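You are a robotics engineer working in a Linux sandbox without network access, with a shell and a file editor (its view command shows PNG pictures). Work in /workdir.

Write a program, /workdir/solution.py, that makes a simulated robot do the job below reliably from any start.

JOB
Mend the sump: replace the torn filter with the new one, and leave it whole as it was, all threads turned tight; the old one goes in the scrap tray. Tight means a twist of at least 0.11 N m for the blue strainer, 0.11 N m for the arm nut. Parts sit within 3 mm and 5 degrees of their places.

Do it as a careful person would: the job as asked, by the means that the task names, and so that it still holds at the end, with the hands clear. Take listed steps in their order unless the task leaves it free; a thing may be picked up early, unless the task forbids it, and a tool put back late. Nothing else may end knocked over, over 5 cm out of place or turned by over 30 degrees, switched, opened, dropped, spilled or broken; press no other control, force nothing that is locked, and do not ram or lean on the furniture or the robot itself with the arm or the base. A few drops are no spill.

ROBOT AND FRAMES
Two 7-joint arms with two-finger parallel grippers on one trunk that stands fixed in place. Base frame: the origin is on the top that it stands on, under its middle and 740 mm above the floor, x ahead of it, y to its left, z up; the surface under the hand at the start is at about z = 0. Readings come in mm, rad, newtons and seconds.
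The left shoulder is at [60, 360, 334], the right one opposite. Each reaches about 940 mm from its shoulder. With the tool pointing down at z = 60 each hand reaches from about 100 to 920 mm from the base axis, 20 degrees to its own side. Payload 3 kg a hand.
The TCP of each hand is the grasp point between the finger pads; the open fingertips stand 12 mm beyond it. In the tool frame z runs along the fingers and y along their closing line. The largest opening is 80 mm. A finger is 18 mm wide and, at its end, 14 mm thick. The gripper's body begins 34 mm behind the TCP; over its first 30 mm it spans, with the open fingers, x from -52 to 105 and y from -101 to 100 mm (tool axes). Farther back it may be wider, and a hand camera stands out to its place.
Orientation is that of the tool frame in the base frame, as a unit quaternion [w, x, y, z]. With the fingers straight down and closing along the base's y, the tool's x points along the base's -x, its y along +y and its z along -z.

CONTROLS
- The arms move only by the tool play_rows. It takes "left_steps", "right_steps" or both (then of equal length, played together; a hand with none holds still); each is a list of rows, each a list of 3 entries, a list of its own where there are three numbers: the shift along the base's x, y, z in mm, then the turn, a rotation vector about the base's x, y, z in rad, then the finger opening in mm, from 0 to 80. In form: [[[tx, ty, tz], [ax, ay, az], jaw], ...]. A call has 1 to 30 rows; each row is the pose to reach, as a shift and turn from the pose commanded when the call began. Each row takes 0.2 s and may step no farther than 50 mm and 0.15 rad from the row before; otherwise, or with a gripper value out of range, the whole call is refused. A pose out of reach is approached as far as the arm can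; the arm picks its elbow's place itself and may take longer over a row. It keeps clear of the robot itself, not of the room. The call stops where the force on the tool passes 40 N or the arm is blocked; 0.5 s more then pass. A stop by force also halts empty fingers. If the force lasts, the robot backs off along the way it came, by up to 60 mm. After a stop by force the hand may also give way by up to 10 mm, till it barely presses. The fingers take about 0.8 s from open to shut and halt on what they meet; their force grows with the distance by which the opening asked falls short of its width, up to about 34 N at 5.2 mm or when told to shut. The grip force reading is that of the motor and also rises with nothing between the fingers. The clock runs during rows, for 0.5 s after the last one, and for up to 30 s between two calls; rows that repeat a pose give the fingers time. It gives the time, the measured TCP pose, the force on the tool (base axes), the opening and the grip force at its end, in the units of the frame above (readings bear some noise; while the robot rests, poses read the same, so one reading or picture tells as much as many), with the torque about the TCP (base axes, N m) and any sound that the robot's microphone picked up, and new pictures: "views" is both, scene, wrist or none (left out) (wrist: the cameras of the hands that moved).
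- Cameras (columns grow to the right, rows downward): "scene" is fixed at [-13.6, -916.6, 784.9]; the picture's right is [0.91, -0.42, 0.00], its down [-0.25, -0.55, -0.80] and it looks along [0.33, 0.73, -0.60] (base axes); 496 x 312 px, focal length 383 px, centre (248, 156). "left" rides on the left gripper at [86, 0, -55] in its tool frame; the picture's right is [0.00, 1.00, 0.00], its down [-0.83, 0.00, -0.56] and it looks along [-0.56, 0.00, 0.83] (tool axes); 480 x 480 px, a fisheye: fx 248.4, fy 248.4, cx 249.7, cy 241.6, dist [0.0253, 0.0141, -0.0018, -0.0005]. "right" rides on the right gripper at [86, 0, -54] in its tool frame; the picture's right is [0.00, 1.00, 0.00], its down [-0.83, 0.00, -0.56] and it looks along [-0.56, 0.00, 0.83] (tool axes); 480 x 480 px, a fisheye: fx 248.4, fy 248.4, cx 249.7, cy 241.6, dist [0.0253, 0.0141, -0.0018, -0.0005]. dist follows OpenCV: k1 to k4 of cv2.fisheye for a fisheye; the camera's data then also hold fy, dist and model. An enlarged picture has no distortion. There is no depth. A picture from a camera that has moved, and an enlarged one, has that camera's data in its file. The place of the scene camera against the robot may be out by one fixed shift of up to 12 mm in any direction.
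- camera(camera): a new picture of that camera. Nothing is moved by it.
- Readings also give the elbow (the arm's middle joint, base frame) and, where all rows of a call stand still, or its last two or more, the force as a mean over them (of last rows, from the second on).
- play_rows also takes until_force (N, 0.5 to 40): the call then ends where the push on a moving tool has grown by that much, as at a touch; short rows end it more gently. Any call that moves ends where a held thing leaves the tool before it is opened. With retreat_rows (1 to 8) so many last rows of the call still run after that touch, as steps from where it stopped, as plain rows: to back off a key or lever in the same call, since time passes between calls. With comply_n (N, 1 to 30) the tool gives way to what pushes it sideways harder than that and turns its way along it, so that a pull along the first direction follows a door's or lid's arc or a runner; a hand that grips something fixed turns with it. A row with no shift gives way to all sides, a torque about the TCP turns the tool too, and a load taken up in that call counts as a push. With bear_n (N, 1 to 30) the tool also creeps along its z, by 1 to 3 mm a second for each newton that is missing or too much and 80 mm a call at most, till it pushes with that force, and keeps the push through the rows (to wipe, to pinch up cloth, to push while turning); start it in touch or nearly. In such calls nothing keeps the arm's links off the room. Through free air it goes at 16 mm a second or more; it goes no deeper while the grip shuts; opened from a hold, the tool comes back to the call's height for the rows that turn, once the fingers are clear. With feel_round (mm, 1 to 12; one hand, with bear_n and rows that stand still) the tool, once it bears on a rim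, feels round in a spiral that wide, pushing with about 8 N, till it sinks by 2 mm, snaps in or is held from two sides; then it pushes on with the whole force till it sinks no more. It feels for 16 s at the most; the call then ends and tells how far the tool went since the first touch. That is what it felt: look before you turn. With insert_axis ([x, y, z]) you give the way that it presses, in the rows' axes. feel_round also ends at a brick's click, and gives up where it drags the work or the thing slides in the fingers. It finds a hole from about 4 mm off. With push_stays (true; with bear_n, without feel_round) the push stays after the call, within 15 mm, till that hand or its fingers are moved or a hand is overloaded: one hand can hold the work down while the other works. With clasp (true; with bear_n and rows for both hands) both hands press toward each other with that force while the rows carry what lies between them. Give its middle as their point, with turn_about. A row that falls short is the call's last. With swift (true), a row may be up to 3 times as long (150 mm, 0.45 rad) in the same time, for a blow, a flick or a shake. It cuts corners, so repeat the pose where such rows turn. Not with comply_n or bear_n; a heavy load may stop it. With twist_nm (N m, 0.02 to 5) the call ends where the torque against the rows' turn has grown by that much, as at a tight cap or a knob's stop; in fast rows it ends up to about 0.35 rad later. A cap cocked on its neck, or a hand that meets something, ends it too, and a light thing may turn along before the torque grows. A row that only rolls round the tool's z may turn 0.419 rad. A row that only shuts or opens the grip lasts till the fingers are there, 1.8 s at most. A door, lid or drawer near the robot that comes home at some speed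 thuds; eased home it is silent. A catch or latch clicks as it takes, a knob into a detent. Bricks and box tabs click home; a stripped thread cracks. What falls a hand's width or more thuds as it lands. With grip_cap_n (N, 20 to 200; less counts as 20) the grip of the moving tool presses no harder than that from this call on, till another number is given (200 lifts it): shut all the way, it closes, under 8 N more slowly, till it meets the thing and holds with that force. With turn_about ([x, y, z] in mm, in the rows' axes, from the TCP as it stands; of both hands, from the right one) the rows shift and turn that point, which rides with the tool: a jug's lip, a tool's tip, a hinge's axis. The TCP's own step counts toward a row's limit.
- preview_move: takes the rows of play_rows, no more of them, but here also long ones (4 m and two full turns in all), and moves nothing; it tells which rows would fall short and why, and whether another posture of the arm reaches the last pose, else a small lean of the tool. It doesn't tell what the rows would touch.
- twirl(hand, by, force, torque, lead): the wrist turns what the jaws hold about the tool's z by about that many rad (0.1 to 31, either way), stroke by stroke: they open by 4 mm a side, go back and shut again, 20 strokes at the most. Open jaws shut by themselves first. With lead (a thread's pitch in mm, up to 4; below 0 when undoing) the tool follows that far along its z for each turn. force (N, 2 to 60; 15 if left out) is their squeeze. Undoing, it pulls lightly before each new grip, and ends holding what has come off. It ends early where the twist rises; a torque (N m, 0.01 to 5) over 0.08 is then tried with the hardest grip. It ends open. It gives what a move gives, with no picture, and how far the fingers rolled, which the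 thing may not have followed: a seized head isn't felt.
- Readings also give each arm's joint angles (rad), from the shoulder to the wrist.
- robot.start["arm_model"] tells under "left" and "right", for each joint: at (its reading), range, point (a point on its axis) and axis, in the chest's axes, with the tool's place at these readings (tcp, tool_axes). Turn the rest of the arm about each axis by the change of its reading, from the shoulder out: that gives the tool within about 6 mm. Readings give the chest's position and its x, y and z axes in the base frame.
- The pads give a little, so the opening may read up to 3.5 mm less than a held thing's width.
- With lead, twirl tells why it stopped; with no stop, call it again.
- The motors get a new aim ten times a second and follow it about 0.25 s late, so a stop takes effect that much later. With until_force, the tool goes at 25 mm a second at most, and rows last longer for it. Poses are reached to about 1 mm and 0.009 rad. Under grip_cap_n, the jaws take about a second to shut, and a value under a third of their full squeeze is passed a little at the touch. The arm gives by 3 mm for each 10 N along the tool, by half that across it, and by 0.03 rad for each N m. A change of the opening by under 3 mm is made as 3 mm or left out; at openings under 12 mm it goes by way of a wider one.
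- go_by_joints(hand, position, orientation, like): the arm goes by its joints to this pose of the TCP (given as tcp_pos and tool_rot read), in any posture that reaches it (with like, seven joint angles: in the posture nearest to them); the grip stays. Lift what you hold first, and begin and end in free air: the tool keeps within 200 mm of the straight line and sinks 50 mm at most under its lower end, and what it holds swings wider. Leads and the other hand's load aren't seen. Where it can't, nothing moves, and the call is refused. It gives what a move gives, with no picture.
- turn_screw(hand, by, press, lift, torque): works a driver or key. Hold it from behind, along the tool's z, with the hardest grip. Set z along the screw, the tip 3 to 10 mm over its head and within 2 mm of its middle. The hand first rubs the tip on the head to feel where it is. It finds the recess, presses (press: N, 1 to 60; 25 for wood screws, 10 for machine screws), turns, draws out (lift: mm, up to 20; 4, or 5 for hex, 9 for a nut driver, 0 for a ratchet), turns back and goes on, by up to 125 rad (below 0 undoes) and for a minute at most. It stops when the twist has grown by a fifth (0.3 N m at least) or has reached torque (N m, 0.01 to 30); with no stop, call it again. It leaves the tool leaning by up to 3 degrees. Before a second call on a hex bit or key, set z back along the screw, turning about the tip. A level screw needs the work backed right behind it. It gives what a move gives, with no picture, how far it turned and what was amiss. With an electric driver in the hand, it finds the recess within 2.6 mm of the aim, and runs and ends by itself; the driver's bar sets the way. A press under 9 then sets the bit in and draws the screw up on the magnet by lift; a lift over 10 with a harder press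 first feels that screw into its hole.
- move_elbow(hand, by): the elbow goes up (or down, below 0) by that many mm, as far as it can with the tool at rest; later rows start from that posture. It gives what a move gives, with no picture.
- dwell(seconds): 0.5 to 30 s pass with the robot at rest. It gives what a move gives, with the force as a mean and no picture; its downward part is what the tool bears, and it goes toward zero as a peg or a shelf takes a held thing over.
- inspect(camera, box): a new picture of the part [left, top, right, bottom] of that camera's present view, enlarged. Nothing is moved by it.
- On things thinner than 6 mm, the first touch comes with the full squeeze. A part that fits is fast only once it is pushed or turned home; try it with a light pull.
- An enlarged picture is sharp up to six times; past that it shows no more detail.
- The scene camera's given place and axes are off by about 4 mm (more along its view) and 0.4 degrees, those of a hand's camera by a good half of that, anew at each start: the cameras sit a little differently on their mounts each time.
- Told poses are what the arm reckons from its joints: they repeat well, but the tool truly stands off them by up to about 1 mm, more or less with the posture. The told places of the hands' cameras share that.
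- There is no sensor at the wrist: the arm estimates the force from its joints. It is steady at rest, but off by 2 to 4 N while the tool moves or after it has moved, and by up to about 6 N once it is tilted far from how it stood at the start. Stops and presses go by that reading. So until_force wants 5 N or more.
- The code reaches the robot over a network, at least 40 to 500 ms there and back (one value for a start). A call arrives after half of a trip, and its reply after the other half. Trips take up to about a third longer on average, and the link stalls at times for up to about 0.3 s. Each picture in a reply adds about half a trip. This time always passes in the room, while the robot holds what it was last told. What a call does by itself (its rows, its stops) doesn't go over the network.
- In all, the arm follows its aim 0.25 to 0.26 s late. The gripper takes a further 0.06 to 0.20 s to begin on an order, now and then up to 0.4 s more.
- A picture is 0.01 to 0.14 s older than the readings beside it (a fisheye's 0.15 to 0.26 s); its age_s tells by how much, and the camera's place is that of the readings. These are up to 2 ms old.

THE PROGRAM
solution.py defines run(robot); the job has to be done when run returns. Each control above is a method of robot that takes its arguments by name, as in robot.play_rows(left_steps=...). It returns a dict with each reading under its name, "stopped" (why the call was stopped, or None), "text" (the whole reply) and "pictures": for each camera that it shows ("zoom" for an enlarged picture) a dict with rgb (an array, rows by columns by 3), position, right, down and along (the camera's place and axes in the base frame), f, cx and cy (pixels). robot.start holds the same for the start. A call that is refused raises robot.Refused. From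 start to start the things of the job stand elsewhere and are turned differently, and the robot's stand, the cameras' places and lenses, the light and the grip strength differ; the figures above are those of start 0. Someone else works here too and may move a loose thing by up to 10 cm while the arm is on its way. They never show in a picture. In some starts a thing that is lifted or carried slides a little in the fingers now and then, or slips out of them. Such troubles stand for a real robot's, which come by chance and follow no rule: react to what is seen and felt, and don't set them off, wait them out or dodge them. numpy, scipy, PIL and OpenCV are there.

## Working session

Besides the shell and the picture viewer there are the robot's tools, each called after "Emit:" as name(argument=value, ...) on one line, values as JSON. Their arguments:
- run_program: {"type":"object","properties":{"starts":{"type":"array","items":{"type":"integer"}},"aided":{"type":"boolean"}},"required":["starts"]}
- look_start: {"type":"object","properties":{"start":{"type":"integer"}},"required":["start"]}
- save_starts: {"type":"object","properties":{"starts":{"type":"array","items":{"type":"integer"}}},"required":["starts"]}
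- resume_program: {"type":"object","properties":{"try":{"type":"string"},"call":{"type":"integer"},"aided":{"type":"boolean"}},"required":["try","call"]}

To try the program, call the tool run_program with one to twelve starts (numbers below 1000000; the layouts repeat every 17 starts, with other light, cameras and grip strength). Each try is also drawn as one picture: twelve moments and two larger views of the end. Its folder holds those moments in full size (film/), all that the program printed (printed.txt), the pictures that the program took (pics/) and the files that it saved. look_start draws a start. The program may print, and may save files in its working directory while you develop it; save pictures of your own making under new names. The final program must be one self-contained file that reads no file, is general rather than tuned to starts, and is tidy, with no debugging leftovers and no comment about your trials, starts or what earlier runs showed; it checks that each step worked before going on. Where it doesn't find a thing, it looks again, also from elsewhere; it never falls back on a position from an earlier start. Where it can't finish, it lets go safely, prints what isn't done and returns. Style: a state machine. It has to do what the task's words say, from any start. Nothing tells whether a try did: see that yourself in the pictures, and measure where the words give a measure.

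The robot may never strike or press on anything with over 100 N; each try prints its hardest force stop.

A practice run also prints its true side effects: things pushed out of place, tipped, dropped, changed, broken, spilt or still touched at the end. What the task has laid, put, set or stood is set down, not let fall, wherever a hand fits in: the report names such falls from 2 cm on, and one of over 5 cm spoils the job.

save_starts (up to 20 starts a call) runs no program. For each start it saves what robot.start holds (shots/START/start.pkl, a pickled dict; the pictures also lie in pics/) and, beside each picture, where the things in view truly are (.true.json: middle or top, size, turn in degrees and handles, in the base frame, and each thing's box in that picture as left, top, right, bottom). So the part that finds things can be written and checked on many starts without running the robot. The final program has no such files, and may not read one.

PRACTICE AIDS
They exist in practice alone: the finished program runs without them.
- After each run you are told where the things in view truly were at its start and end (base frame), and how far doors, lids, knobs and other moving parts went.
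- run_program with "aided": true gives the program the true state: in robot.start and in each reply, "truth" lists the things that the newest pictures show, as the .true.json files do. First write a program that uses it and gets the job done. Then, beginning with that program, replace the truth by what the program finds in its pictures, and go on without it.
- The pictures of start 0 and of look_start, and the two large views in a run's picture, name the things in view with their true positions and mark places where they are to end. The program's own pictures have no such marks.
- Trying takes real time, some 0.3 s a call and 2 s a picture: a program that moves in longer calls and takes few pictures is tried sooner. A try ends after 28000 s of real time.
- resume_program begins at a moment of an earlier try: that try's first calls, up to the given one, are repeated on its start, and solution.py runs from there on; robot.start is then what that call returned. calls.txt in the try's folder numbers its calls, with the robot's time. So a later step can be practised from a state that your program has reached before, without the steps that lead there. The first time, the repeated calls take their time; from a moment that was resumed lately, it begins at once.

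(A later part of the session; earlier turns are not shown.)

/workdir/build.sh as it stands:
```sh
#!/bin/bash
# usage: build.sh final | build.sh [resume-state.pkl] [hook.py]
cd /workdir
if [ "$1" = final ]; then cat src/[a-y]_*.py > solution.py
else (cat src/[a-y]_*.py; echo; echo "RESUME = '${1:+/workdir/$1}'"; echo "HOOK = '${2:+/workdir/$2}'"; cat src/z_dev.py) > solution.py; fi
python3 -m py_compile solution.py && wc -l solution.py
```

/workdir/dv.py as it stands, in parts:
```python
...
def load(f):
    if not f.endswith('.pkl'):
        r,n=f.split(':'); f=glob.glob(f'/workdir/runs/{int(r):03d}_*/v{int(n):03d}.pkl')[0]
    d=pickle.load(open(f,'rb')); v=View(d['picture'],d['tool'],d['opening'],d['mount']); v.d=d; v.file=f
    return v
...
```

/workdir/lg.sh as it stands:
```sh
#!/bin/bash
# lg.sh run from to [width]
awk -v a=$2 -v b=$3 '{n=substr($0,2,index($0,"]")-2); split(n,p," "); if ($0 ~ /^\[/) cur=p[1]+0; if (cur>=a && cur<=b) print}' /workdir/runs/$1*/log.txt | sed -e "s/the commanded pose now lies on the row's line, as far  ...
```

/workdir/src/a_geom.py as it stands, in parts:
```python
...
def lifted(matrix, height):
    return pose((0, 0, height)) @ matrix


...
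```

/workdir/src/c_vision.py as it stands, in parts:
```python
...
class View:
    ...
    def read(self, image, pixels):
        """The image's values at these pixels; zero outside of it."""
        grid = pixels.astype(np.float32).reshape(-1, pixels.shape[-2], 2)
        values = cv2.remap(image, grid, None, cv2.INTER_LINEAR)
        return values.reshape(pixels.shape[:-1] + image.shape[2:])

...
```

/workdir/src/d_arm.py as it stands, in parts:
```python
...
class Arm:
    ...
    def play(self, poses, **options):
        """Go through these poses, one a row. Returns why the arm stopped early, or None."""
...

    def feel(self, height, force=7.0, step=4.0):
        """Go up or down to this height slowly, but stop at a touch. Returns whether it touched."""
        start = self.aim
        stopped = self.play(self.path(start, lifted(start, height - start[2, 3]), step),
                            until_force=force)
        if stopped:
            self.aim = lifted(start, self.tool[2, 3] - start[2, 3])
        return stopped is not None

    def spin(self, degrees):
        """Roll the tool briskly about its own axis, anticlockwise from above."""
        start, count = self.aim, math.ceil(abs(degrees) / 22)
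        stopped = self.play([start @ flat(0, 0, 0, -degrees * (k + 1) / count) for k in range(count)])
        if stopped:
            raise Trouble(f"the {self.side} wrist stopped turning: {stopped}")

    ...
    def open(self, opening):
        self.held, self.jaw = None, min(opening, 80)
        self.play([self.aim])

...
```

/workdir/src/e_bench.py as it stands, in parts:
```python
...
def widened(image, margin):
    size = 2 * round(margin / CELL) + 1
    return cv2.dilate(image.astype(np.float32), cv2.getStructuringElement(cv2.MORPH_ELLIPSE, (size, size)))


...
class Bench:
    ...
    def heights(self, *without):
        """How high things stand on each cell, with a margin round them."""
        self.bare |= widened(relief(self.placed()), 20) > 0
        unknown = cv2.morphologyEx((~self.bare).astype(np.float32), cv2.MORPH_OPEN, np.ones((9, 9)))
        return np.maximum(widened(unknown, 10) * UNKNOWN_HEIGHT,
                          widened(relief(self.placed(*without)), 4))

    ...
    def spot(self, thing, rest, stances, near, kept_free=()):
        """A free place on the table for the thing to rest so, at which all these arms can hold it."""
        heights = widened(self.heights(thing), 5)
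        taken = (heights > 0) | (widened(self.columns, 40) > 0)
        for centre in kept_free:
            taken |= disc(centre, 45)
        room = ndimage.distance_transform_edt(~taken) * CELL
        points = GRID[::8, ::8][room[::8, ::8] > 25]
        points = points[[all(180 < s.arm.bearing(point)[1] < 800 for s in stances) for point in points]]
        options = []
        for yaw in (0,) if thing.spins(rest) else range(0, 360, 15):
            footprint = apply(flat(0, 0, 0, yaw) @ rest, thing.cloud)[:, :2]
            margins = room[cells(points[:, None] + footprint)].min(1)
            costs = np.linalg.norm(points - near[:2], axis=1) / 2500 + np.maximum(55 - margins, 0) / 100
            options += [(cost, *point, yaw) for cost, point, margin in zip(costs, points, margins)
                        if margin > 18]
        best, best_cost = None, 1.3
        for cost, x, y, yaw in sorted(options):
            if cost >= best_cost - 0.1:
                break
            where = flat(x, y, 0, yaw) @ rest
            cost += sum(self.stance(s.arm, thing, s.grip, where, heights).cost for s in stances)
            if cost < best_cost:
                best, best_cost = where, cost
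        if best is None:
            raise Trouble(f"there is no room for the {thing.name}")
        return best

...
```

```bash
cd /workdir && ./lg.sh 024_start25 190 210 260; grep -h "feel" runs/024_start*/log.txt | grep -i "stop" | sed 's/ J \[[^]]*\]//' | cut -c1-260 | head -70
```

```text
[190 309.2] follow l 2 (320.3 -9.4 95.3 y-45.3 l0.5) F [-6.1,5.9,0.8] Tz -0.08 o 32.3 J [0.8,0.2,0.1,2.6,-0.0,0.4,0.2] 
[191 311.1] open l 1 (320.3 -9.4 95.4 y-45.3 l0.3) F [-1.07,1.81,-2.43] Tz -0.07 o 45.2 J [0.8,0.2,0.1,2.6,-0.0,0.4,0.2] 
[192 312.8] spin l 5 (320.7 -9.4 93.7 y-135.5 l0.1) F [0.3,1.4,-2.9] Tz 0.05 o 45.2 J [0.6,0.2,0.4,2.6,-0.2,0.4,-1.3] 
[193 313.9] follow l 2 (320.9 -9.2 94.7 y-135.2 l0.1) F [0.4,1.7,-1.7] Tz -0.13 o 45.2 J [0.6,0.2,0.4,2.6,-0.2,0.4,-1.3] 
[194 315.3] shut_on l 2 (320.5 -8.9 94.5 y-135.2 l0.1) F [-0.59,2.4,-1.28] Tz -0.15 o 32.3 J [0.6,0.2,0.4,2.6,-0.2,0.4,-1.3] 
[195 317.0] spin l 5 (320.4 -9.1 94.6 y-44.9 l0.5) F [-4.8,2.5,-0.8] Tz -0.05 o 32.3 J [0.8,0.2,0.1,2.6,-0.1,0.4,0.2] 
[196 318.6] feel l 5 {uf: 9} (321.2 -9.6 102.6 y-45.3 l0.5) F [-0.9,1.7,-1.7] Tz -0.17 o 32.3 J [0.8,0.2,0.1,2.6,-0.1,0.4,0.2] 
[196 318.6] unscrew [left] -> None 0.1s
[197 322.1] feel l 14 {uf: 20} (320.3 -9.6 168.3 y-45.3 l0.5) F [-0.9,2.3,-2.1] Tz -0.31 o 32.3 J [0.8,0.0,0.2,2.5,-0.0,0.6,0.2] 
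[197 322.1] fetch [blue strainer:None] -> left 0.3s
[197 322.1] spot [blue strainer:None,(0.0 0.0 0.0 y-0.0 l0.0),[<left None inf>],[320.5 -9.5 168. ],[[510. -90. 0.]]] -> (350.0 170.0 0.0 y-0.0 l0.0) 0.1s
[199 324.7] follow l 8 (349.9 169.6 118.0 y-18.3 l0.3) F [-0.4,0.77,-1.63] Tz -0.12 o 32.3 J [0.6,-0.1,0.0,2.9,-0.0,0.4,0.3] 
[200 324.7] photo check_grip<set_down<put_aside blue strainer believed (349.9 169.9 73.0 y-18.3 l0.3) TRUE [351.0,169.0,94.0] y-64.0 t0 [69.0,119.0]
[200 324.7] seen_in_hand [.,left] -> [(351.8 169.0 68.3 y-18.3 l2.2),0.79] 0.0s
[201 329.6] feel l 21 {uf: 7.0} (350.0 170.0 48.9 y-18.3 l0.2) F [-0.6,1.3,-2.1] Tz -0.05 o 32.3 J [0.6,0.2,-0.0,2.9,0.0,0.1,0.2] ['row 20: the force on the tool passed its limit at 40 N (the readings are from after the stop); the commanded pose is now the mea
[202 330.7] open l 1 (350.0 170.0 48.9 y-18.3 l0.2) F [-0.35,0.69,-2.39] Tz -0.05 o 45.2 J [0.6,0.2,-0.0,2.9,0.0,0.1,0.2] 
[203 331.6] feel l 1 {uf: 5} (349.8 170.0 44.9 y-18.3 l0.2) F [-0.5,1.3,-0.7] Tz -0.04 o 45.2 J [0.6,0.2,-0.0,2.9,0.0,0.1,0.2] 
[204 332.6] open l 1 (349.8 170.1 44.9 y-18.3 l0.2) F [-0.5,1.36,-0.7] Tz -0.03 o 59.3 J [0.6,0.2,-0.0,2.9,0.0,0.1,0.2] 
[205 334.9] feel l 8 {uf: 12} (350.0 170.3 76.4 y-18.3 l0.2) F [-1.4,1.5,-1.6] Tz -0.15 o 59.3 J [0.6,0.1,-0.1,2.9,0.0,0.2,0.3] 
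[207 336.7] follow l 5 (349.8 170.3 105.5 y-18.3 l0.2) F [-0.68,-0.02,-1.73] Tz -0.17 o 59.3 J [0.6,-0.1,-0.1,2.9,-0.0,0.3,0.3] 
[208 336.7] photo sight<set_down<put_aside
[208 336.7] sight [left,blue strainer:(350.1 170.1 0.0 y-85.4 l0.0)] -> None 0.1s TRUE [351.0,169.0,25.0] y-64.0 t0 [0.0,50.0]
[208 336.7] set_down [left,(350.0 170.0 0.0 y-0.0 l0.0)] -> None 0.4s
[208 336.7] STATE TAKE_OFF steel screen
[208 336.7] plan [steel screen:(320.4 -49.5 70.0 y-0.0 l0.0),None,False] -> [<right (320.4 -52.5 87.5 y90.0 l0.0) 0.00>,None] 0.0s
[210 341.4] follow l 17 (480.4 360.1 450.2 y-0.0 l0.2) F [-0.17,0.64,-0.29] Tz -0.09 o 59.3 J [0.4,-0.5,-0.3,2.2,-0.1,1.4,0.1] 
[ 49   74.4]     feel r 5 {'until_force': 9} (319.4 -94.8 150.5 y-179.3 l0.1) F [-2.9, -6.2, 1.2] Tz 0.01 o 31.2 ["stopped in row 4 (right hand): the force on the tool changed by as much as was asked; the commanded pose now lies on the row's line, as far along
[ 56   85.6]     feel r 5 {'until_force': 9} (319.9 -94.9 150.6 y-179.0 l0.2) F [-1.4, -0.8, 0.1] Tz 0.05 o 31.2 ["stopped in row 4 (right hand): the force on the tool changed by as much as was asked; the commanded pose now lies on the row's line, as far along
[ 63   96.4]     feel r 5 {'until_force': 9} (319.9 -95.0 152.4 y-179.5 l0.3) F [-1.5, -0.6, 0.1] Tz 0.04 o 31.2 ["stopped in row 4 (right hand): the force on the tool changed by as much as was asked; the commanded pose now lies on the row's line, as far along
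[ 70  107.0]     feel r 5 {'until_force': 9} (319.9 -94.9 152.9 y-179.4 l0.3) F [-0.4, -1.1, 0.2] Tz 0.09 o 31.2 ["stopped in row 4 (right hand): the force on the tool changed by as much as was asked; the commanded pose now lies on the row's line, as far along
[ 77  117.8]     feel r 5 {'until_force': 9} (320.0 -95.0 154.3 y-179.3 l0.3) F [-2.0, -0.9, -0.8] Tz 0.13 o 31.2 ["stopped in row 4 (right hand): the force on the tool changed by as much as was asked; the commanded pose now lies on the row's line, as far alon
[ 84  128.8]     feel r 5 {'until_force': 9} (319.9 -94.9 154.8 y-179.5 l0.1) F [-0.6, -0.6, 1.3] Tz 0.01 o 31.2 ["stopped in row 4 (right hand): the force on the tool changed by as much as was asked; the commanded pose now lies on the row's line, as far along
[ 91  139.3]     feel r 5 {'until_force': 9} (320.3 -94.9 155.7 y-179.7 l0.1) F [-1.4, -1.8, 0.6] Tz 0.07 o 31.2 ["stopped in row 4 (right hand): the force on the tool changed by as much as was asked; the commanded pose now lies on the row's line, as far along
[ 98  150.1]     feel r 5 {'until_force': 9} (320.0 -94.9 157.4 y-179.4 l0.1) F [-1.8, -1.4, -1.8] Tz -0.04 o 31.2 ["stopped in row 4 (right hand): the force on the tool changed by as much as was asked; the commanded pose now lies on the row's line, as far alo
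[105  161.1]     feel r 5 {'until_force': 9} (320.0 -94.9 158.5 y-179.5 l0.2) F [-1.6, -1.8, -2.5] Tz 0.12 o 31.2 ["stopped in row 4 (right hand): the force on the tool changed by as much as was asked; the commanded pose now lies on the row's line, as far alon
[112  172.0]     feel r 5 {'until_force': 9} (319.9 -94.9 159.5 y-179.7 l0.2) F [-0.8, -0.4, -0.6] Tz 0.13 o 31.2 ["stopped in row 4 (right hand): the force on the tool changed by as much as was asked; the commanded pose now lies on the row's line, as far alon
[119  182.7]     feel r 5 {'until_force': 9} (320.0 -95.0 159.6 y-179.7 l0.3) F [-0.3, -0.9, -0.2] Tz 0.08 o 31.2 ["stopped in row 4 (right hand): the force on the tool changed by as much as was asked; the commanded pose now lies on the row's line, as far alon
[126  193.6]     feel r 5 {'until_force': 9} (320.0 -95.0 160.8 y-179.3 l0.2) F [-2.2, -0.6, 0.2] Tz 0.03 o 31.2 ["stopped in row 4 (right hand): the force on the tool changed by as much as was asked; the commanded pose now lies on the row's line, as far along
[138  216.1]     feel r 22 {'until_force': 7.0} (489.7 -190.0 14.2 y66.7 l0.0) F [-1.0, -0.3, 1.6] Tz 0.13 o 31.2 ["stopped in row 21 (right hand): the force on the tool changed by as much as was asked; the commanded pose now lies on the row's line, as far alo
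[155  243.5]     feel r 22 {'until_force': 7.0} (570.1 -390.2 14.8 y89.8 l0.2) F [-0.8, 0.4, 1.1] Tz 0.13 o 39.8 ["stopped in row 21 (right hand): the force on the tool changed by as much as was asked; the commanded pose now lies on the row's line, as far alon
[173  273.6]     feel l 5 {'until_force': 9} (320.4 -9.9 93.3 y-44.9 l0.1) F [-0.4, -0.8, 0.7] Tz 0.25 o 32.4 ["stopped in row 4 (left hand): the force on the tool changed by as much as was asked; the commanded pose now lies on the row's line, as far along as 
[180  282.2]     feel l 5 {'until_force': 9} (320.2 -9.5 94.0 y-45.0 l0.1) F [-1.6, 0.1, 0.1] Tz 0.07 o 32.4 ["stopped in row 4 (left hand): the force on the tool changed by as much as was asked; the commanded pose now lies on the row's line, as far along as t
[192  303.2]     feel l 20 {'until_force': 7.0} (150.1 -129.9 51.4 y-124.6 l0.1) F [-1.9, -2.3, 0.3] Tz -0.02 o 32.2 ["stopped in row 20 (left hand): the force on the tool changed by as much as was asked; the commanded pose now lies on the row's line, as far a
[213  344.8]     feel r 22 {'until_force': 7.0} (289.8 227.5 17.7 y90.2 l0.1) F [-0.1, 0.5, 1.2] Tz 0.08 o 49.7 ["stopped in row 22 (right hand): the force on the tool changed by as much as was asked; the commanded pose now lies on the row's line, as far along
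[234  385.7]     feel l 30 {'until_force': 7.0} (510.3 -70.1 202.8 y-88.5 l0.2) F [-2.0, -3.4, 2.3] Tz 0.1 o 17.8 ['heard: thud', 'stopped in row 17 (left hand): the held thing left the tool; the commanded pose is now the measured one']
[260  424.0]     feel r 21 {'until_force': 7.0} (409.5 -385.4 56.0 y40.7 l0.3) F [-0.6, 0.0, 1.0] Tz 0.07 o 46.1 ["stopped in row 20 (right hand): the force on the tool changed by as much as was asked; the commanded pose now lies on the row's line, as far alon
[288  465.8]     feel l 14 {'until_force': 7.0} (321.3 -9.9 64.7 y-90.1 l0.2) F [2.0, -0.6, 2.0] Tz 0.05 o 45.8 ["stopped in row 14 (left hand): the force on the tool changed by as much as was asked; the commanded pose now lies on the row's line, as far along 
[314  508.4]     feel r 15 {'until_force': 7.0} (320.4 -51.8 87.2 y90.2 l0.2) F [-0.9, -0.8, -0.2] Tz 0.07 o 49.7 ["stopped in row 14 (right hand): the force on the tool changed by as much as was asked; the commanded pose now lies on the row's line, as far alo
[341  546.6]     feel l 10 {'until_force': 7.0} (319.1 -8.5 96.0 y-44.8 l0.1) F [-0.1, -1.4, 0.9] Tz 0.13 o 32.4 ["stopped in row 9 (left hand): the force on the tool changed by as much as was asked; the commanded pose now lies on the row's line, as far along 
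[343  550.6]     feel l 5 {'until_force': 9} (321.4 -8.3 95.9 y-135.0 l0.3) F [-2.6, -2.1, 0.5] Tz -0.01 o 32.4 ["stopped in row 3 (left hand): the force on the tool changed by as much as was asked; the commanded pose now lies on the row's line, as far along a
[386  613.5]     feel r 10 {'until_force': 7.0} (320.9 -94.4 126.9 y90.0 l0.1) F [-1.0, -0.6, -0.6] Tz 0.07 o 39.8 ["stopped in row 9 (right hand): the force on the tool changed by as much as was asked; the commanded pose now lies on the row's line, as far alo
[408  638.9]     feel r 5 {'until_force': 7.0} (318.6 -95.1 161.8 y-179.5 l0.0) F [0.0, -0.4, 0.8] Tz 0.11 o 31.2 ["stopped in row 4 (right hand): the force on the tool changed by as much as was asked; the commanded pose now lies on the row's line, as far alon
[410  645.1]     feel r 5 {'until_force': 9} (321.9 -95.0 161.0 y0.7 l0.4) F [-3.1, -2.5, 1.0] Tz 0.03 o 31.2 ["stopped in row 3 (right hand): the force on the tool changed by as much as was asked; the commanded pose now lies on the row's line, as far along as
[ 49   80.2]     feel r 5 {'until_force': 9} (320.8 -95.0 150.1 y-179.4 l0.3) F [0.4, -1.4, -1.9] Tz -0.02 o 31.2 ["stopped in row 4 (right hand): the force on the tool changed by as much as was asked; the commanded pose now lies on the row's line, as far alon
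[ 56   91.8]     feel r 5 {'until_force': 9} (320.0 -95.5 150.9 y-179.5 l0.0) F [0.9, -1.4, 0.2] Tz -0.25 o 31.2 ["stopped in row 4 (right hand): the force on the tool changed by as much as was asked; the commanded pose now lies on the row's line, as far along
[ 63  102.8]     feel r 5 {'until_force': 9} (320.4 -95.3 152.0 y-179.3 l0.2) F [-0.3, -2.1, -0.2] Tz -0.11 o 31.2 ["stopped in row 4 (right hand): the force on the tool changed by as much as was asked; the commanded pose now lies on the row's line, as far alo
[ 70  113.8]     feel r 5 {'until_force': 9} (319.8 -95.2 153.1 y-179.5 l0.2) F [-0.2, 1.1, -1.3] Tz -0.01 o 31.2 ["stopped in row 4 (right hand): the force on the tool changed by as much as was asked; the commanded pose now lies on the row's line, as far alon
[ 77  124.8]     feel r 5 {'until_force': 9} (320.0 -95.0 154.0 y-179.4 l0.3) F [0.4, -2.6, -0.7] Tz 0.07 o 31.2 ["stopped in row 4 (right hand): the force on the tool changed by as much as was asked; the commanded pose now lies on the row's line, as far along
[ 84  136.0]     feel r 5 {'until_force': 9} (320.5 -95.3 155.0 y-179.5 l0.2) F [0.0, -3.9, -1.1] Tz -0.06 o 31.2 ["stopped in row 4 (right hand): the force on the tool changed by as much as was asked; the commanded pose now lies on the row's line, as far alon
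[ 91  147.0]     feel r 5 {'until_force': 9} (320.1 -95.0 156.0 y-179.5 l0.2) F [0.8, -0.8, 0.8] Tz -0.2 o 31.2 ["stopped in row 4 (right hand): the force on the tool changed by as much as was asked; the commanded pose now lies on the row's line, as far along 
[ 98  158.0]     feel r 5 {'until_force': 9} (320.3 -94.9 157.0 y-179.3 l0.1) F [1.3, -0.2, 0.8] Tz -0.18 o 31.2 ["stopped in row 4 (right hand): the force on the tool changed by as much as was asked; the commanded pose now lies on the row's line, as far along
[105  169.1]     feel r 5 {'until_force': 9} (319.9 -95.2 158.3 y-179.5 l0.1) F [0.8, -1.2, -1.9] Tz -0.19 o 31.2 ["stopped in row 4 (right hand): the force on the tool changed by as much as was asked; the commanded pose now lies on the row's line, as far alon
[112  180.1]     feel r 5 {'until_force': 9} (320.1 -95.2 159.1 y-179.2 l0.1) F [2.2, 1.8, -0.6] Tz -0.06 o 31.2 ["stopped in row 4 (right hand): the force on the tool changed by as much as was asked; the commanded pose now lies on the row's line, as far along
[119  191.1]     feel r 5 {'until_force': 9} (320.0 -94.9 160.0 y-179.4 l0.2) F [0.2, -1.5, -2.1] Tz -0.23 o 31.2 ["stopped in row 4 (right hand): the force on the tool changed by as much as was asked; the commanded pose now lies on the row's line, as far alon
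[126  202.0]     feel r 5 {'until_force': 9} (320.4 -95.3 160.9 y-179.3 l0.3) F [1.2, -2.2, -0.3] Tz -0.15 o 31.2 ["stopped in row 4 (right hand): the force on the tool changed by as much as was asked; the commanded pose now lies on the row's line, as far alon
[138  225.3]     feel r 22 {'until_force': 7.0} (470.3 -230.0 14.2 y62.6 l0.3) F [0.9, -0.5, -1.6] Tz -0.02 o 31.2 ["stopped in row 22 (right hand): the force on the tool changed by as much as was asked; the commanded pose now lies on the row's line, as far al
[155  254.6]     feel r 22 {'until_force': 7.0} (570.3 -329.4 15.0 y89.8 l0.2) F [0.2, -2.2, -2.2] Tz 0.0 o 39.9 ["stopped in row 22 (right hand): the force on the tool changed by as much as was asked; the commanded pose now lies on the row's line, as far alon
[175  288.9]     feel l 5 {'until_force': 9} (320.2 -9.4 92.8 y-45.1 l0.3) F [-1.3, 1.8, -0.6] Tz -0.1 o 32.3 ["stopped in row 4 (left hand): the force on the tool changed by as much as was asked; the commanded pose now lies on the row's line, as far along as 
[182  298.9]     feel l 5 {'until_force': 9} (320.1 -9.3 93.4 y-45.1 l0.3) F [-0.4, 1.8, -2.3] Tz -0.03 o 32.3 ["stopped in row 4 (left hand): the force on the tool changed by as much as was asked; the commanded pose now lies on the row's line, as far along as
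[189  308.1]     feel l 5 {'until_force': 9} (320.3 -9.4 95.3 y-45.2 l0.3) F [-2.8, 3.6, -2.8] Tz -0.06 o 32.3 ["stopped in row 4 (left hand): the force on the tool changed by as much as was asked; the commanded pose now lies on the row's line, as far along as
[201  329.6]     feel l 21 {'until_force': 7.0} (350.0 170.0 48.9 y-18.3 l0.2) F [-0.6, 1.3, -2.1] Tz -0.05 o 32.3 ['stopped in row 20 (left hand): the force on the tool passed its limit at 40 N (the readings are from after the stop); the commanded pose is now
[222  374.2]     feel r 21 {'until_force': 7.0} (527.2 -610.1 21.9 y-0.1 l0.2) F [2.5, -1.7, -3.0] Tz -0.07 o 49.4 ["stopped in row 21 (right hand): the force on the tool changed by as much as was asked; the commanded pose now lies on the row's line, as far al
[241  405.1]     feel l 17 {'until_force': 20} (320.5 -9.4 95.6 y-90.0 l0.3) F [0.5, 0.9, -1.2] Tz -0.08 o 10.3 ['stopped in row 7 (left hand): the held thing left the tool; the commanded pose is now the measured one']
[257  441.1]     feel l 26 {'until_force': 7.0} (510.3 -90.7 52.0 y-90.2 l0.1) F [0.4, 0.4, 0.1] Tz 0.03 o 47.1 ["stopped in row 26 (left hand): the force on the tool changed by as much as was asked; the commanded pose now lies on the row's line, as far along 
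[286  483.6]     feel r 21 {'until_force': 7.0} (407.4 -425.4 55.8 y34.3 l0.1) F [0.2, -1.1, -1.4] Tz 0.03 o 46.4 ["stopped in row 21 (right hand): the force on the tool changed by as much as was asked; the commanded pose now lies on the row's line, as far alo
[314  526.2]     feel l 14 {'until_force': 7.0} (320.5 -9.3 68.9 y-90.2 l0.3) F [-0.2, 1.0, -0.3] Tz -0.05 o 45.6 ["stopped in row 12 (left hand): the force on the tool changed by as much as was asked; the commanded pose now lies on the row's line, as far alon
[318  533.8]     feel l 14 {'until_force': 7.0} (320.5 -6.7 70.3 y-90.2 l3.5) F [-0.6, 1.4, -0.3] Tz -0.04 o 45.6 ["stopped in row 14 (left hand): the force on the tool changed by as much as was asked; the commanded pose now lies on the row's line, as far alon
[344  577.6]     feel r 15 {'until_force': 7.0} (320.4 -53.1 87.6 y90.0 l0.3) F [-2.0, -2.7, 7.3] Tz -0.24 o 49.8 ["stopped in row 15 (right hand): the force on the tool changed by as much as was asked; the commanded pose now lies on the row's line, as far alo
[373  619.6]     feel l 10 {'until_force': 7.0} (319.6 -9.0 95.6 y-45.0 l0.3) F [-0.3, 0.7, -2.2] Tz -0.11 o 32.3 ["stopped in row 10 (left hand): the force on the tool changed by as much as was asked; the commanded pose now lies on the row's line, as far alon
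[375  625.3]     feel l 5 {'until_force': 9} (320.0 -9.1 94.3 y-134.8 l0.3) F [-1.7, -2.6, -1.1] Tz 0.1 o 32.3 ["stopped in row 3 (left hand): the force on the tool changed by as much as was asked; the commanded pose now lies on the row's line, as far along as
[418  690.4]     feel r 10 {'until_force': 7.0} (320.3 -95.6 127.2 y89.8 l0.1) F [2.2, -2.5, -1.3] Tz -0.08 o 39.9 ["stopped in row 10 (right hand): the force on the tool changed by as much as was asked; the commanded pose now lies on the row's line, as far al
[440  717.8]     feel r 5 {'until_force': 7.0} (319.9 -95.1 162.1 y-179.7 l0.1) F [0.2, -1.2, 0.4] Tz -0.08 o 30.8 ["stopped in row 4 (right hand): the force on the tool changed by as much as was asked; the commanded pose now lies on the row's line, as far alo
[442  727.0]     feel r 5 {'until_force': 9} (320.3 -95.4 161.1 y0.6 l0.1) F [3.8, 2.5, -1.0] Tz 0.03 o 30.8 ["stopped in row 4 (right hand): the force on the tool changed by as much as was asked; the commanded pose now lies on the row's line, as far along as 
[ 44   65.7]     feel l 5 {'until_force': 9} (369.4 -244.9 149.5 y-17.9 l0.3) F [-1.3, 1.0, -1.0] Tz 0.01 o 29.9 ["stopped in row 4 (left hand): the force on the tool changed by as much as was asked; the commanded pose now lies on the row's line, as far along 
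[ 51   77.5]     feel l 5 {'until_force': 9} (370.1 -245.1 150.9 y-17.9 l0.4) F [-0.8, 1.1, -1.2] Tz -0.14 o 29.9 ["stopped in row 4 (left hand): the force on the tool changed by as much as was asked; the commanded pose now lies on the row's line, as far along
[ 58   88.4]     feel l 5 {'until_force': 9} (369.8 -245.3 151.8 y-17.9 l0.5) F [0.7, 0.1, -1.3] Tz -0.24 o 29.9 ["stopped in row 4 (left hand): the force on the tool changed by as much as was asked; the commanded pose now lies on the row's line, as far along 
[ 65   99.7]     feel l 5 {'until_force': 9} (370.1 -244.8 153.3 y-17.8 l0.1) F [-0.8, 0.1, -2.3] Tz -0.22 o 29.5 ["stopped in row 5 (left hand): the force on the tool changed by as much as was asked; the commanded pose now lies on the row's line, as far along
[ 72  110.8]     feel l 5 {'until_force': 9} (369.6 -245.1 153.9 y-17.5 l0.4) F [-1.0, 1.6, -3.2] Tz -0.03 o 29.5 ["stopped in row 5 (left hand): the force on the tool changed by as much as was asked; the commanded pose now lies on the row's line, as far along
[ 79  122.4]     feel l 5 {'until_force': 9} (369.5 -245.2 155.2 y-17.8 l0.3) F [-0.2, -0.4, -4.1] Tz -0.17 o 29.5 ["stopped in row 5 (left hand): the force on the tool changed by as much as was asked; the commanded pose now lies on the row's line, as far alon
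[ 86  133.8]     feel l 5 {'until_force': 9} (369.9 -245.0 155.9 y-17.9 l0.3) F [-0.6, 0.0, -2.4] Tz -0.12 o 29.5 ["stopped in row 5 (left hand): the force on the tool changed by as much as was asked; the commanded pose now lies on the row's line, as far along
[ 93  145.2]     feel l 5 {'until_force': 9} (369.9 -245.1 157.0 y-17.9 l0.3) F [1.5, 0.2, -1.9] Tz -0.16 o 29.5 ["stopped in row 5 (left hand): the force on the tool changed by as much as was asked; the commanded pose now lies on the row's line, as far along 
[100  157.2]     feel l 5 {'until_force': 9} (369.7 -245.0 158.0 y-17.7 l0.3) F [-2.4, 2.5, -3.1] Tz 0.06 o 29.5 ["stopped in row 5 (left hand): the force on the tool changed by as much as was asked; the commanded pose now lies on the row's line, as far along 
[107  169.1]     feel l 5 {'until_force': 9} (369.5 -244.9 159.0 y-17.8 l0.4) F [-1.5, 1.0, -2.3] Tz -0.17 o 29.5 ["stopped in row 5 (left hand): the force on the tool changed by as much as was asked; the commanded pose now lies on the row's line, as far along
[114  180.4]     feel l 5 {'until_force': 9} (369.4 -245.1 159.5 y-17.8 l0.3) F [-0.7, 3.5, -0.3] Tz -0.04 o 29.5 ["stopped in row 5 (left hand): the force on the tool changed by as much as was asked; the commanded pose now lies on the row's line, as far along
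[121  192.0]     feel l 5 {'until_force': 9} (369.9 -245.0 160.7 y-17.8 l0.2) F [-0.2, 0.0, -2.4] Tz -0.04 o 29.5 ["stopped in row 5 (left hand): the force on the tool changed by as much as was asked; the commanded pose now lies on the row's line, as far along
[133  215.5]     feel l 22 {'until_force': 7.0} (190.1 -110.5 14.4 y-119.3 l0.1) F [0.7, -0.1, -0.4] Tz 0.02 o 29.5 ["stopped in row 22 (left hand): the force on the tool changed by as much as was asked; the commanded pose now lies on the row's line, as far al
```

```bash
cd /workdir && python3 -c "
import pickle
s=pickle.load(open('shots/0/start.pkl','rb'))
for k,v in s['arm_model']['left'].items(): print(k,v)
"; grep -n "passed its limit" runs/024_start25/log.txt | cut -c1-700; cat runs/024_start25/printed.txt | tail -20; sed -n 199,203p runs/024_start25/calls.txt | cut -c1-300
```

```text
at [0.45832, 0.18239, 0.21188, 1.60169, -0.03875, 1.36223, 0.67509]
range [[-2.86234, 2.86234], [-1.72788, 1.72788], [-2.86234, 2.86234], [0.10472, 3.03687], [-2.86234, 2.86234], [-0.57596, 3.12414], [-3.64774, 2.07694]]
point [[60.0, 360.0, 0.0], [60.0, 360.0, 0.0], [111.4, 334.6, 310.8], [174.9, 284.0, 296.2], [483.5, 41.1, 297.1], [483.5, 41.1, 297.1], [552.2, -13.9, 190.0]]
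axis [[0.0, 0.0, -1.0], [0.4425, 0.8968, 0.0], [-0.1627, 0.0803, -0.9834], [0.618, 0.7852, -0.0381], [-0.7637, 0.6112, 0.2077], [0.6248, 0.7808, -0.0002], [0.0006, -0.0003, 1.0]]
slides [False, False, False, False, False, False, False]
tcp [552.1, -13.8, 90.0]
tool_axes [[-1.0, -0.0002, 0.0006], [-0.0002, 1.0, 0.0003], [-0.0006, 0.0003, -1.0]]
212:[201  329.6]     feel l 21 {'until_force': 7.0} (350.0 170.0 48.9 y-18.3 l0.2) F [-0.6, 1.3, -2.1] Tz -0.05 o 32.3 J [0.6, 0.2, -0.0, 2.9, 0.0, 0.1, 0.2] ['stopped in row 20 (left hand): the force on the tool passed its limit at 40 N (the readings are from after the stop); the commanded pose is now the measured one']
@242 SCRAP torn filter: Trouble: the torn filter slipped in the left hand.
@522 CHECK : The sump is mended.
199 324.7 s play_rows
200 324.9 s camera
201 329.6 s play_rows
202 330.7 s play_rows
203 331.6 s play_rows
```

```bash
cd /workdir && python3 - <<'E'
import re
p='src/d_arm.py'; s=open(p).read()
old=s[s.index('    def feel('):s.index('    def spin(')]
new='''    def feel(self, height, force=7.0):
        """Go up or down to this height, ever more slowly, but stop at a touch. Returns whether it touched."""
        start, way = self.aim, height - self.aim[2, 3]
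        left = np.r_[np.arange(0, min(abs(way) + 0.01, 16), 2), np.arange(16, abs(way), 5)]
        stopped = self.play([lifted(start, way - math.copysign(rest, way)) for rest in left[::-1]],
                            until_force=force)
        if stopped:
            self.aim = lifted(start, self.tool[2, 3] - start[2, 3])
        return stopped is not None

'''
s=s.replace(old,new); open(p,'w').write(s)
for p in ('src/g_fitter.py','src/h_job.py'):
    s=open(p).read(); s=re.sub(r', step=\d\)',')',s); open(p,'w').write(s)
p='src/e_bench.py'; s=open(p).read(); s=s.replace('widened(self.heights(thing), 5)','widened(self.heights(thing), 12)').replace('if margin > 18]','if margin > 12]').replace('np.maximum(55 - margins, 0)','np.maximum(48 - margins, 0)'); open(p,'w').write(s)
E
grep -n "feel(" src/*.py; ./build.sh
```

```text
src/d_arm.py:183:    def feel(self, height, force=7.0):
src/g_fitter.py:78:        if arm.feel(z) and arm.tool[2, 3] > z + 2.5:
src/g_fitter.py:92:        if arm.feel(z + rise, force=20):
src/g_fitter.py:93:            arm.feel(z)
src/g_fitter.py:140:        if arm.feel(arm.aim[2, 3] + 32, force=12):
src/g_fitter.py:170:        if not arm.feel(start[2, 3] + 8, force=9):
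src/g_fitter.py:222:        if not arm.feel(z - 8) or arm.tool[2, 3] > z + 6:
src/g_fitter.py:227:        arm.feel(arm.aim[2, 3] - np.clip(room, 1, 4), force=5)      # strips off what clings to a pad
src/g_fitter.py:268:                if arm.feel(z + entry + 5):
src/g_fitter.py:271:            if arm.feel(z - 7) and abs(arm.tool[2, 3] - z) < 3:
src/g_fitter.py:274:            if arm.feel(z + entry + 5, force=15):
src/h_job.py:119:                arm.feel(arm.aim[2, 3] + 25, force=20)
src/h_job.py:141:                    arm.feel(0)
1793 solution.py
```

Emit:
run_program(starts=[32,33,34,35,36,37,38,39,40,41,42,43], aided=true)

```text
start 32: the program ran to its end; ended at 678 s after 349 calls; force stops 0; side effects: none; picture: runs/025_start32/film.png
truly, at the start (base frame, mm): filter middle [164.0, -166.0, 29.0], turned -148.0 degrees; steel screen middle [370.0, -50.0, 81.0], turned -90.0 degrees; spray arm middle [370.0, -95.0, 123.0], turned -90.0 degrees; blue strainer middle [370.0, -10.0, 72.0], turned -90.0 degrees; arm nut middle [370.0, -95.0, 146.0], turned -90.0 degrees; scrap tray top [348.0, -432.0, 4.0], turned -93.0 degrees; sump leaflet middle [595.0, 90.0, 133.0], turned -86.0 degrees; scrap tray middle [348.0, -432.0, 14.0], turned -93.0 degrees
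truly, at the end (base frame, mm): filter middle [370.0, -10.0, 41.0], turned -114.0 degrees; steel screen middle [568.0, -430.0, 11.0], turned -180.0 degrees; spray arm middle [408.0, -270.0, 11.0], turned 180.0 degrees; arm nut middle [195.0, -33.0, 11.0], turned -53.0 degrees; torn filter middle [350.0, -434.0, 33.0], turned -153.0 degrees; scrap tray top [348.0, -432.0, 4.0], turned -93.0 degrees
@221 TAKE_OFF steel screen: Trouble: the steel screen isn't where it was.
@312 PUT_IN steel screen: Trouble: the steel screen isn't where it was.
@320 PUT_IN steel screen: Trouble: the steel screen isn't where it was.
@328 PUT_IN steel screen: Trouble: the steel screen isn't where it was.
@336 PUT_IN steel screen: Trouble: the steel screen isn't where it was.
@344 PUT_IN steel screen: Trouble: the steel screen isn't where it was.
@346 RECOVER : Giving up: can't find the steel screen.
@349 RECOVER : Not in place: steel screen, blue strainer, spray arm, arm nut

start 33: the program ran to its end; ended at 623 s after 306 calls; force stops 0; side effects: none; picture: runs/025_start33/film.png
truly, at the start (base frame, mm): filter middle [145.0, -252.0, 29.0], turned 92.0 degrees; steel screen middle [320.0, -50.0, 81.0], turned -90.0 degrees; spray arm middle [320.0, -95.0, 123.0], turned -90.0 degrees; blue strainer middle [320.0, -10.0, 72.0], turned -90.0 degrees; arm nut middle [320.0, -95.0, 146.0], turned -90.0 degrees; scrap tray top [468.0, -386.0, 4.0], turned -58.0 degrees; sump leaflet middle [550.0, 134.0, 133.0], turned -81.0 degrees; scrap tray middle [468.0, -386.0, 14.0], turned -58.0 degrees
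truly, at the end (base frame, mm): filter middle [145.0, -252.0, 29.0], turned 92.0 degrees; steel screen middle [571.0, -590.0, 11.0], turned -90.0 degrees; spray arm middle [371.0, -530.0, 11.0], turned 120.0 degrees; blue strainer middle [309.0, -269.0, 25.0], turned -159.0 degrees; arm nut middle [329.0, 171.0, 11.0], turned -44.0 degrees; torn filter middle [471.0, -387.0, 33.0], turned -155.0 degrees; scrap tray top [468.0, -386.0, 4.0], turned -58.0 degrees
@218 TAKE_OFF steel screen: Trouble: the steel screen slipped in the right hand.
@299 PUT_IN filter: Trouble: there is no clear way for the left hand.
@303 PUT_IN filter: Trouble: there is no clear way for the left hand.
@303 PUT_IN filter: Trouble: no hand can get at the filter or its place.
@303 PUT_IN filter: Trouble: no hand can get at the filter or its place.
@303 PUT_IN filter: Trouble: no hand can get at the filter or its place.
@303 PUT_IN filter: Trouble: no hand can get at the filter or its place.
@303 PUT_IN filter: Trouble: no hand can get at the filter or its place.
@303 PUT_IN filter: Trouble: no hand can get at the filter or its place.
@303 PUT_IN filter: Trouble: no hand can get at the filter or its place.
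@303 PUT_IN filter: Trouble: no hand can get at the filter or its place.
@303 RECOVER : Giving up: can't put the filter in its place.
@306 RECOVER : Not in place: filter, steel screen, blue strainer, spray arm, arm nut

start 34: the program ran to its end; ended at 888 s after 522 calls; force stops 0; side effects: none; picture: runs/025_start34/film.png
truly, at the start (base frame, mm): filter middle [252.0, -309.0, 29.0], turned 118.0 degrees; steel screen middle [320.0, -50.0, 81.0], turned -90.0 degrees; spray arm middle [320.0, -95.0, 123.0], turned -90.0 degrees; blue strainer middle [320.0, -10.0, 72.0], turned -90.0 degrees; arm nut middle [320.0, -95.0, 146.0], turned -90.0 degrees; scrap tray top [361.0, -405.0, 4.0], turned -95.0 degrees; scrap tray middle [361.0, -405.0, 14.0], turned -95.0 degrees; sump leaflet middle [564.0, 181.0, 133.0], turned -84.0 degrees
truly, at the end (base frame, mm): steel screen middle [321.0, -50.0, 81.0], turned -90.0 degrees; spray arm middle [321.0, -94.0, 123.0], turned -90.0 degrees; blue strainer middle [320.0, -10.0, 72.0], turned -156.0 degrees; arm nut middle [320.0, -95.0, 146.0], turned 15.0 degrees; torn filter middle [364.0, -406.0, 33.0], turned -117.0 degrees; scrap tray top [361.0, -405.0, 4.0], turned -95.0 degrees
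@522 CHECK : The sump is mended.

start 35: the program ran to its end; ended at 960 s after 526 calls; force stops 0; side effects: none; picture: runs/025_start35/film.png
truly, at the start (base frame, mm): filter middle [148.0, -210.0, 29.0], turned 145.0 degrees; steel screen middle [370.0, -100.0, 81.0], turned -90.0 degrees; spray arm middle [370.0, -145.0, 123.0], turned -90.0 degrees; blue strainer middle [370.0, -60.0, 72.0], turned -90.0 degrees; arm nut middle [370.0, -145.0, 146.0], turned -90.0 degrees; scrap tray top [469.0, -356.0, 4.0], turned -59.0 degrees; sump leaflet middle [603.0, 118.0, 133.0], turned -87.0 degrees; scrap tray middle [469.0, -356.0, 14.0], turned -59.0 degrees
truly, at the end (base frame, mm): steel screen middle [370.0, -100.0, 81.0], turned -90.0 degrees; spray arm middle [370.0, -146.0, 123.0], turned -90.0 degrees; blue strainer middle [370.0, -60.0, 72.0], turned -63.0 degrees; arm nut middle [370.0, -145.0, 146.0], turned 9.0 degrees; torn filter middle [471.0, -355.0, 33.0], turned -139.0 degrees; scrap tray top [469.0, -356.0, 4.0], turned -59.0 degrees
@153 TAKE_OFF spray arm: Trouble: the spray arm slipped in the right hand.
@526 CHECK : The sump is mended.

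start 36: the program ran to its end; ended at 932 s after 526 calls; force stops 0; side effects: none; picture: runs/025_start36/film.png
truly, at the start (base frame, mm): filter middle [133.0, -210.0, 29.0], turned -41.0 degrees; steel screen middle [370.0, -100.0, 81.0], turned -90.0 degrees; spray arm middle [370.0, -145.0, 123.0], turned -90.0 degrees; blue strainer middle [370.0, -60.0, 72.0], turned -90.0 degrees; arm nut middle [370.0, -145.0, 146.0], turned -90.0 degrees; scrap tray top [262.0, -428.0, 4.0], turned 10.0 degrees; scrap tray middle [262.0, -428.0, 14.0], turned 10.0 degrees; sump leaflet middle [590.0, 130.0, 133.0], turned -78.0 degrees
truly, at the end (base frame, mm): steel screen middle [370.0, -101.0, 81.0], turned -90.0 degrees; spray arm middle [370.0, -144.0, 123.0], turned -90.0 degrees; blue strainer middle [370.0, -60.0, 72.0], turned -8.0 degrees; arm nut middle [370.0, -145.0, 146.0], turned 5.0 degrees; torn filter middle [265.0, -428.0, 33.0], turned 154.0 degrees; scrap tray top [262.0, -428.0, 4.0], turned 10.0 degrees
@510 CHECK : Trouble: the scrap tray isn't where it was.
@526 CHECK : The sump is mended.

start 37: the program ran to its end; ended at 951 s after 559 calls; force stops 0; side effects: none; picture: runs/025_start37/film.png
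truly, at the start (base frame, mm): filter middle [245.0, -350.0, 29.0], turned 87.0 degrees; steel screen middle [370.0, -150.0, 81.0], turned -90.0 degrees; spray arm middle [370.0, -195.0, 123.0], turned -90.0 degrees; blue strainer middle [370.0, -110.0, 72.0], turned -90.0 degrees; arm nut middle [370.0, -195.0, 146.0], turned -90.0 degrees; scrap tray top [523.0, -362.0, 4.0], turned -125.0 degrees; sump leaflet middle [586.0, 138.0, 133.0], turned -90.0 degrees; scrap tray middle [523.0, -362.0, 14.0], turned -125.0 degrees
truly, at the end (base frame, mm): steel screen middle [370.0, -150.0, 81.0], turned -90.0 degrees; spray arm middle [370.0, -194.0, 123.0], turned -90.0 degrees; blue strainer middle [370.0, -110.0, 72.0], turned -97.0 degrees; arm nut middle [370.0, -195.0, 146.0], turned 9.0 degrees; torn filter middle [521.0, -363.0, 33.0], turned -33.0 degrees; scrap tray top [523.0, -362.0, 4.0], turned -125.0 degrees
@273 PUT_IN filter: Trouble: the filter isn't where it was.
@284 PUT_IN filter: Trouble: the filter isn't where it was.
@295 PUT_IN filter: Trouble: the filter isn't where it was.
@306 PUT_IN filter: Trouble: the filter isn't where it was.
@559 CHECK : The sump is mended.

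start 38: the program ran to its end; ended at 888 s after 519 calls; force stops 1, the hardest at 40 N; side effects: none; picture: runs/025_start38/film.png
truly, at the start (base frame, mm): filter middle [279.0, -256.0, 29.0], turned -67.0 degrees; steel screen middle [320.0, -50.0, 81.0], turned -90.0 degrees; spray arm middle [320.0, -95.0, 123.0], turned -90.0 degrees; blue strainer middle [320.0, -10.0, 72.0], turned -90.0 degrees; arm nut middle [320.0, -95.0, 146.0], turned -90.0 degrees; scrap tray top [506.0, -351.0, 4.0], turned -92.0 degrees; sump leaflet middle [582.0, 182.0, 133.0], turned -87.0 degrees; scrap tray middle [506.0, -351.0, 14.0], turned -92.0 degrees
truly, at the end (base frame, mm): steel screen middle [320.0, -50.0, 81.0], turned -90.0 degrees; spray arm middle [320.0, -94.0, 123.0], turned -90.0 degrees; blue strainer middle [320.0, -10.0, 72.0], turned 9.0 degrees; arm nut middle [320.0, -95.0, 146.0], turned 16.0 degrees; torn filter middle [506.0, -351.0, 33.0], turned -133.0 degrees; scrap tray top [506.0, -351.0, 4.0], turned -92.0 degrees
@519 CHECK : The sump is mended.

start 39: the program ran to its end; ended at 909 s after 501 calls; force stops 0; side effects: none; picture: runs/025_start39/film.png
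truly, at the start (base frame, mm): filter middle [416.0, -254.0, 29.0], turned 156.0 degrees; steel screen middle [320.0, -50.0, 81.0], turned -90.0 degrees; spray arm middle [320.0, -95.0, 123.0], turned -90.0 degrees; blue strainer middle [320.0, -10.0, 72.0], turned -90.0 degrees; arm nut middle [320.0, -95.0, 146.0], turned -90.0 degrees; scrap tray top [298.0, -420.0, 4.0], turned -121.0 degrees; sump leaflet middle [585.0, 210.0, 133.0], turned -88.0 degrees; scrap tray middle [298.0, -420.0, 14.0], turned -121.0 degrees
truly, at the end (base frame, mm): steel screen middle [320.0, -50.0, 81.0], turned -90.0 degrees; spray arm middle [320.0, -94.0, 123.0], turned -90.0 degrees; blue strainer middle [320.0, -10.0, 72.0], turned -95.0 degrees; arm nut middle [320.0, -95.0, 146.0], turned -4.0 degrees; torn filter middle [300.0, -420.0, 33.0], turned -90.0 degrees; scrap tray top [298.0, -420.0, 4.0], turned -121.0 degrees
@501 CHECK : The sump is mended.

start 40: the program ran to its end; ended at 732 s after 422 calls; force stops 0; side effects: none; picture: runs/025_start40/film.png
truly, at the start (base frame, mm): filter middle [254.0, -283.0, 29.0], turned -134.0 degrees; steel screen middle [320.0, -50.0, 81.0], turned -90.0 degrees; spray arm middle [320.0, -95.0, 123.0], turned -90.0 degrees; blue strainer middle [320.0, -10.0, 72.0], turned -90.0 degrees; arm nut middle [320.0, -95.0, 146.0], turned -90.0 degrees; scrap tray top [407.0, -386.0, 4.0], turned -61.0 degrees; sump leaflet middle [526.0, 269.0, 133.0], turned -91.0 degrees; scrap tray middle [407.0, -386.0, 14.0], turned -61.0 degrees
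truly, at the end (base frame, mm): filter middle [320.0, -11.0, 41.0], turned -105.0 degrees; steel screen middle [321.0, -50.0, 81.0], turned -90.0 degrees; spray arm middle [571.0, -390.0, 11.0], turned -90.0 degrees; blue strainer middle [154.0, 183.0, 25.0], turned 37.0 degrees; arm nut middle [489.0, -191.0, 11.0], turned -100.0 degrees; torn filter middle [409.0, -386.0, 33.0], turned -126.0 degrees; scrap tray top [408.0, -386.0, 4.0], turned -61.0 degrees
@197 TAKE_OFF blue strainer: Trouble: the blue strainer has slid in the fingers.
@201 RECOVER : Trouble: the blue strainer has slid in the fingers.
@213 RECOVER : Trouble: the blue strainer isn't where it was.
@226 FIND blue strainer: Trouble: there is no clear way for the right hand.
@358 PUT_IN blue strainer: Trouble: the fingers didn't get hold of the blue strainer.
@363 PUT_IN blue strainer: Trouble: the blue strainer isn't where it was.
@374 PUT_IN blue strainer: Trouble: the blue strainer isn't where it was.
@388 PUT_IN blue strainer: Trouble: the fingers didn't get hold of the blue strainer.
@393 PUT_IN blue strainer: Trouble: the blue strainer isn't where it was.
@409 PUT_IN blue strainer: Trouble: the fingers didn't get hold of the blue strainer.
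@417 PUT_IN blue strainer: Trouble: the blue strainer isn't where it was.
@419 RECOVER : Giving up: can't find the blue strainer.
@422 RECOVER : Not in place: blue strainer, spray arm, arm nut

start 41: the program ran to its end; ended at 970 s after 576 calls; force stops 0; side effects: none; picture: runs/025_start41/film.png
truly, at the start (base frame, mm): filter middle [235.0, -485.0, 29.0], turned 67.0 degrees; steel screen middle [370.0, -200.0, 81.0], turned -90.0 degrees; spray arm middle [370.0, -245.0, 123.0], turned -90.0 degrees; blue strainer middle [370.0, -160.0, 72.0], turned -90.0 degrees; arm nut middle [370.0, -245.0, 146.0], turned -90.0 degrees; scrap tray top [479.0, -492.0, 4.0], turned -106.0 degrees; sump leaflet middle [577.0, 149.0, 133.0], turned -72.0 degrees; scrap tray middle [479.0, -492.0, 14.0], turned -106.0 degrees
truly, at the end (base frame, mm): steel screen middle [370.0, -200.0, 81.0], turned -90.0 degrees; spray arm middle [371.0, -245.0, 123.0], turned -90.0 degrees; blue strainer middle [370.0, -160.0, 72.0], turned -6.0 degrees; arm nut middle [370.0, -245.0, 146.0], turned -30.0 degrees; torn filter middle [480.0, -495.0, 33.0], turned -161.0 degrees; scrap tray top [479.0, -492.0, 4.0], turned -106.0 degrees
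@372 PUT_IN blue strainer: Trouble: the blue strainer didn't take its thread.
@469 PUT_IN arm nut: Trouble: the fingers didn't get hold of the arm nut.
@576 CHECK : The sump is mended.

start 42: the program ran to its end; ended at 200 s after 107 calls; force stops 0; side effects: none; picture: runs/025_start42/film.png
truly, at the start (base frame, mm): filter middle [266.0, -239.0, 29.0], turned 58.0 degrees; steel screen middle [320.0, -50.0, 81.0], turned -90.0 degrees; spray arm middle [320.0, -95.0, 123.0], turned -90.0 degrees; blue strainer middle [320.0, -10.0, 72.0], turned -90.0 degrees; arm nut middle [320.0, -95.0, 146.0], turned -90.0 degrees; scrap tray top [404.0, -423.0, 4.0], turned -67.0 degrees; scrap tray middle [404.0, -423.0, 14.0], turned -67.0 degrees; sump leaflet middle [536.0, 243.0, 133.0], turned -92.0 degrees
truly, at the end (base frame, mm): filter middle [266.0, -239.0, 29.0], turned 58.0 degrees; steel screen middle [320.0, -50.0, 81.0], turned -90.0 degrees; spray arm middle [320.0, -95.0, 123.0], turned -90.0 degrees; blue strainer middle [320.0, -10.0, 72.0], turned -90.0 degrees; arm nut middle [320.0, -95.0, 146.0], turned -90.0 degrees; scrap tray top [404.0, -423.0, 4.0], turned -67.0 degrees
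@48 TAKE_OFF arm nut: Trouble: the fingers didn't get hold of the arm nut.
@54 TAKE_OFF arm nut: Trouble: the fingers didn't get hold of the arm nut.
@60 TAKE_OFF arm nut: Trouble: the fingers didn't get hold of the arm nut.
@66 TAKE_OFF arm nut: Trouble: the fingers didn't get hold of the arm nut.
@72 TAKE_OFF arm nut: Trouble: the fingers didn't get hold of the arm nut.
@78 TAKE_OFF arm nut: Trouble: the fingers didn't get hold of the arm nut.
@84 TAKE_OFF arm nut: Trouble: the fingers didn't get hold of the arm nut.
@90 TAKE_OFF arm nut: Trouble: the fingers didn't get hold of the arm nut.
@96 TAKE_OFF arm nut: Trouble: the fingers didn't get hold of the arm nut.
@102 TAKE_OFF arm nut: Trouble: the fingers didn't get hold of the arm nut.
@103 RECOVER : Giving up: can't take the arm nut off the sump.
@107 RECOVER : Not in place: torn filter, filter, steel screen, blue strainer, spray arm, arm nut

start 43: the program ran to its end; ended at 885 s after 524 calls; force stops 0; side effects: none; picture: runs/025_start43/film.png
truly, at the start (base frame, mm): filter middle [307.0, -406.0, 29.0], turned 92.0 degrees; steel screen middle [320.0, -50.0, 81.0], turned -90.0 degrees; spray arm middle [320.0, -95.0, 123.0], turned -90.0 degrees; blue strainer middle [320.0, -10.0, 72.0], turned -90.0 degrees; arm nut middle [320.0, -95.0, 146.0], turned -90.0 degrees; scrap tray top [478.0, -289.0, 4.0], turned -94.0 degrees; sump leaflet middle [550.0, 148.0, 133.0], turned -84.0 degrees; scrap tray middle [478.0, -289.0, 14.0], turned -94.0 degrees
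truly, at the end (base frame, mm): steel screen middle [320.0, -50.0, 81.0], turned -90.0 degrees; spray arm middle [321.0, -95.0, 123.0], turned -90.0 degrees; blue strainer middle [320.0, -10.0, 72.0], turned -50.0 degrees; arm nut middle [320.0, -95.0, 146.0], turned 4.0 degrees; torn filter middle [481.0, -291.0, 33.0], turned -25.0 degrees; scrap tray top [478.0, -289.0, 4.0], turned -94.0 degrees
@524 CHECK : The sump is mended.
```

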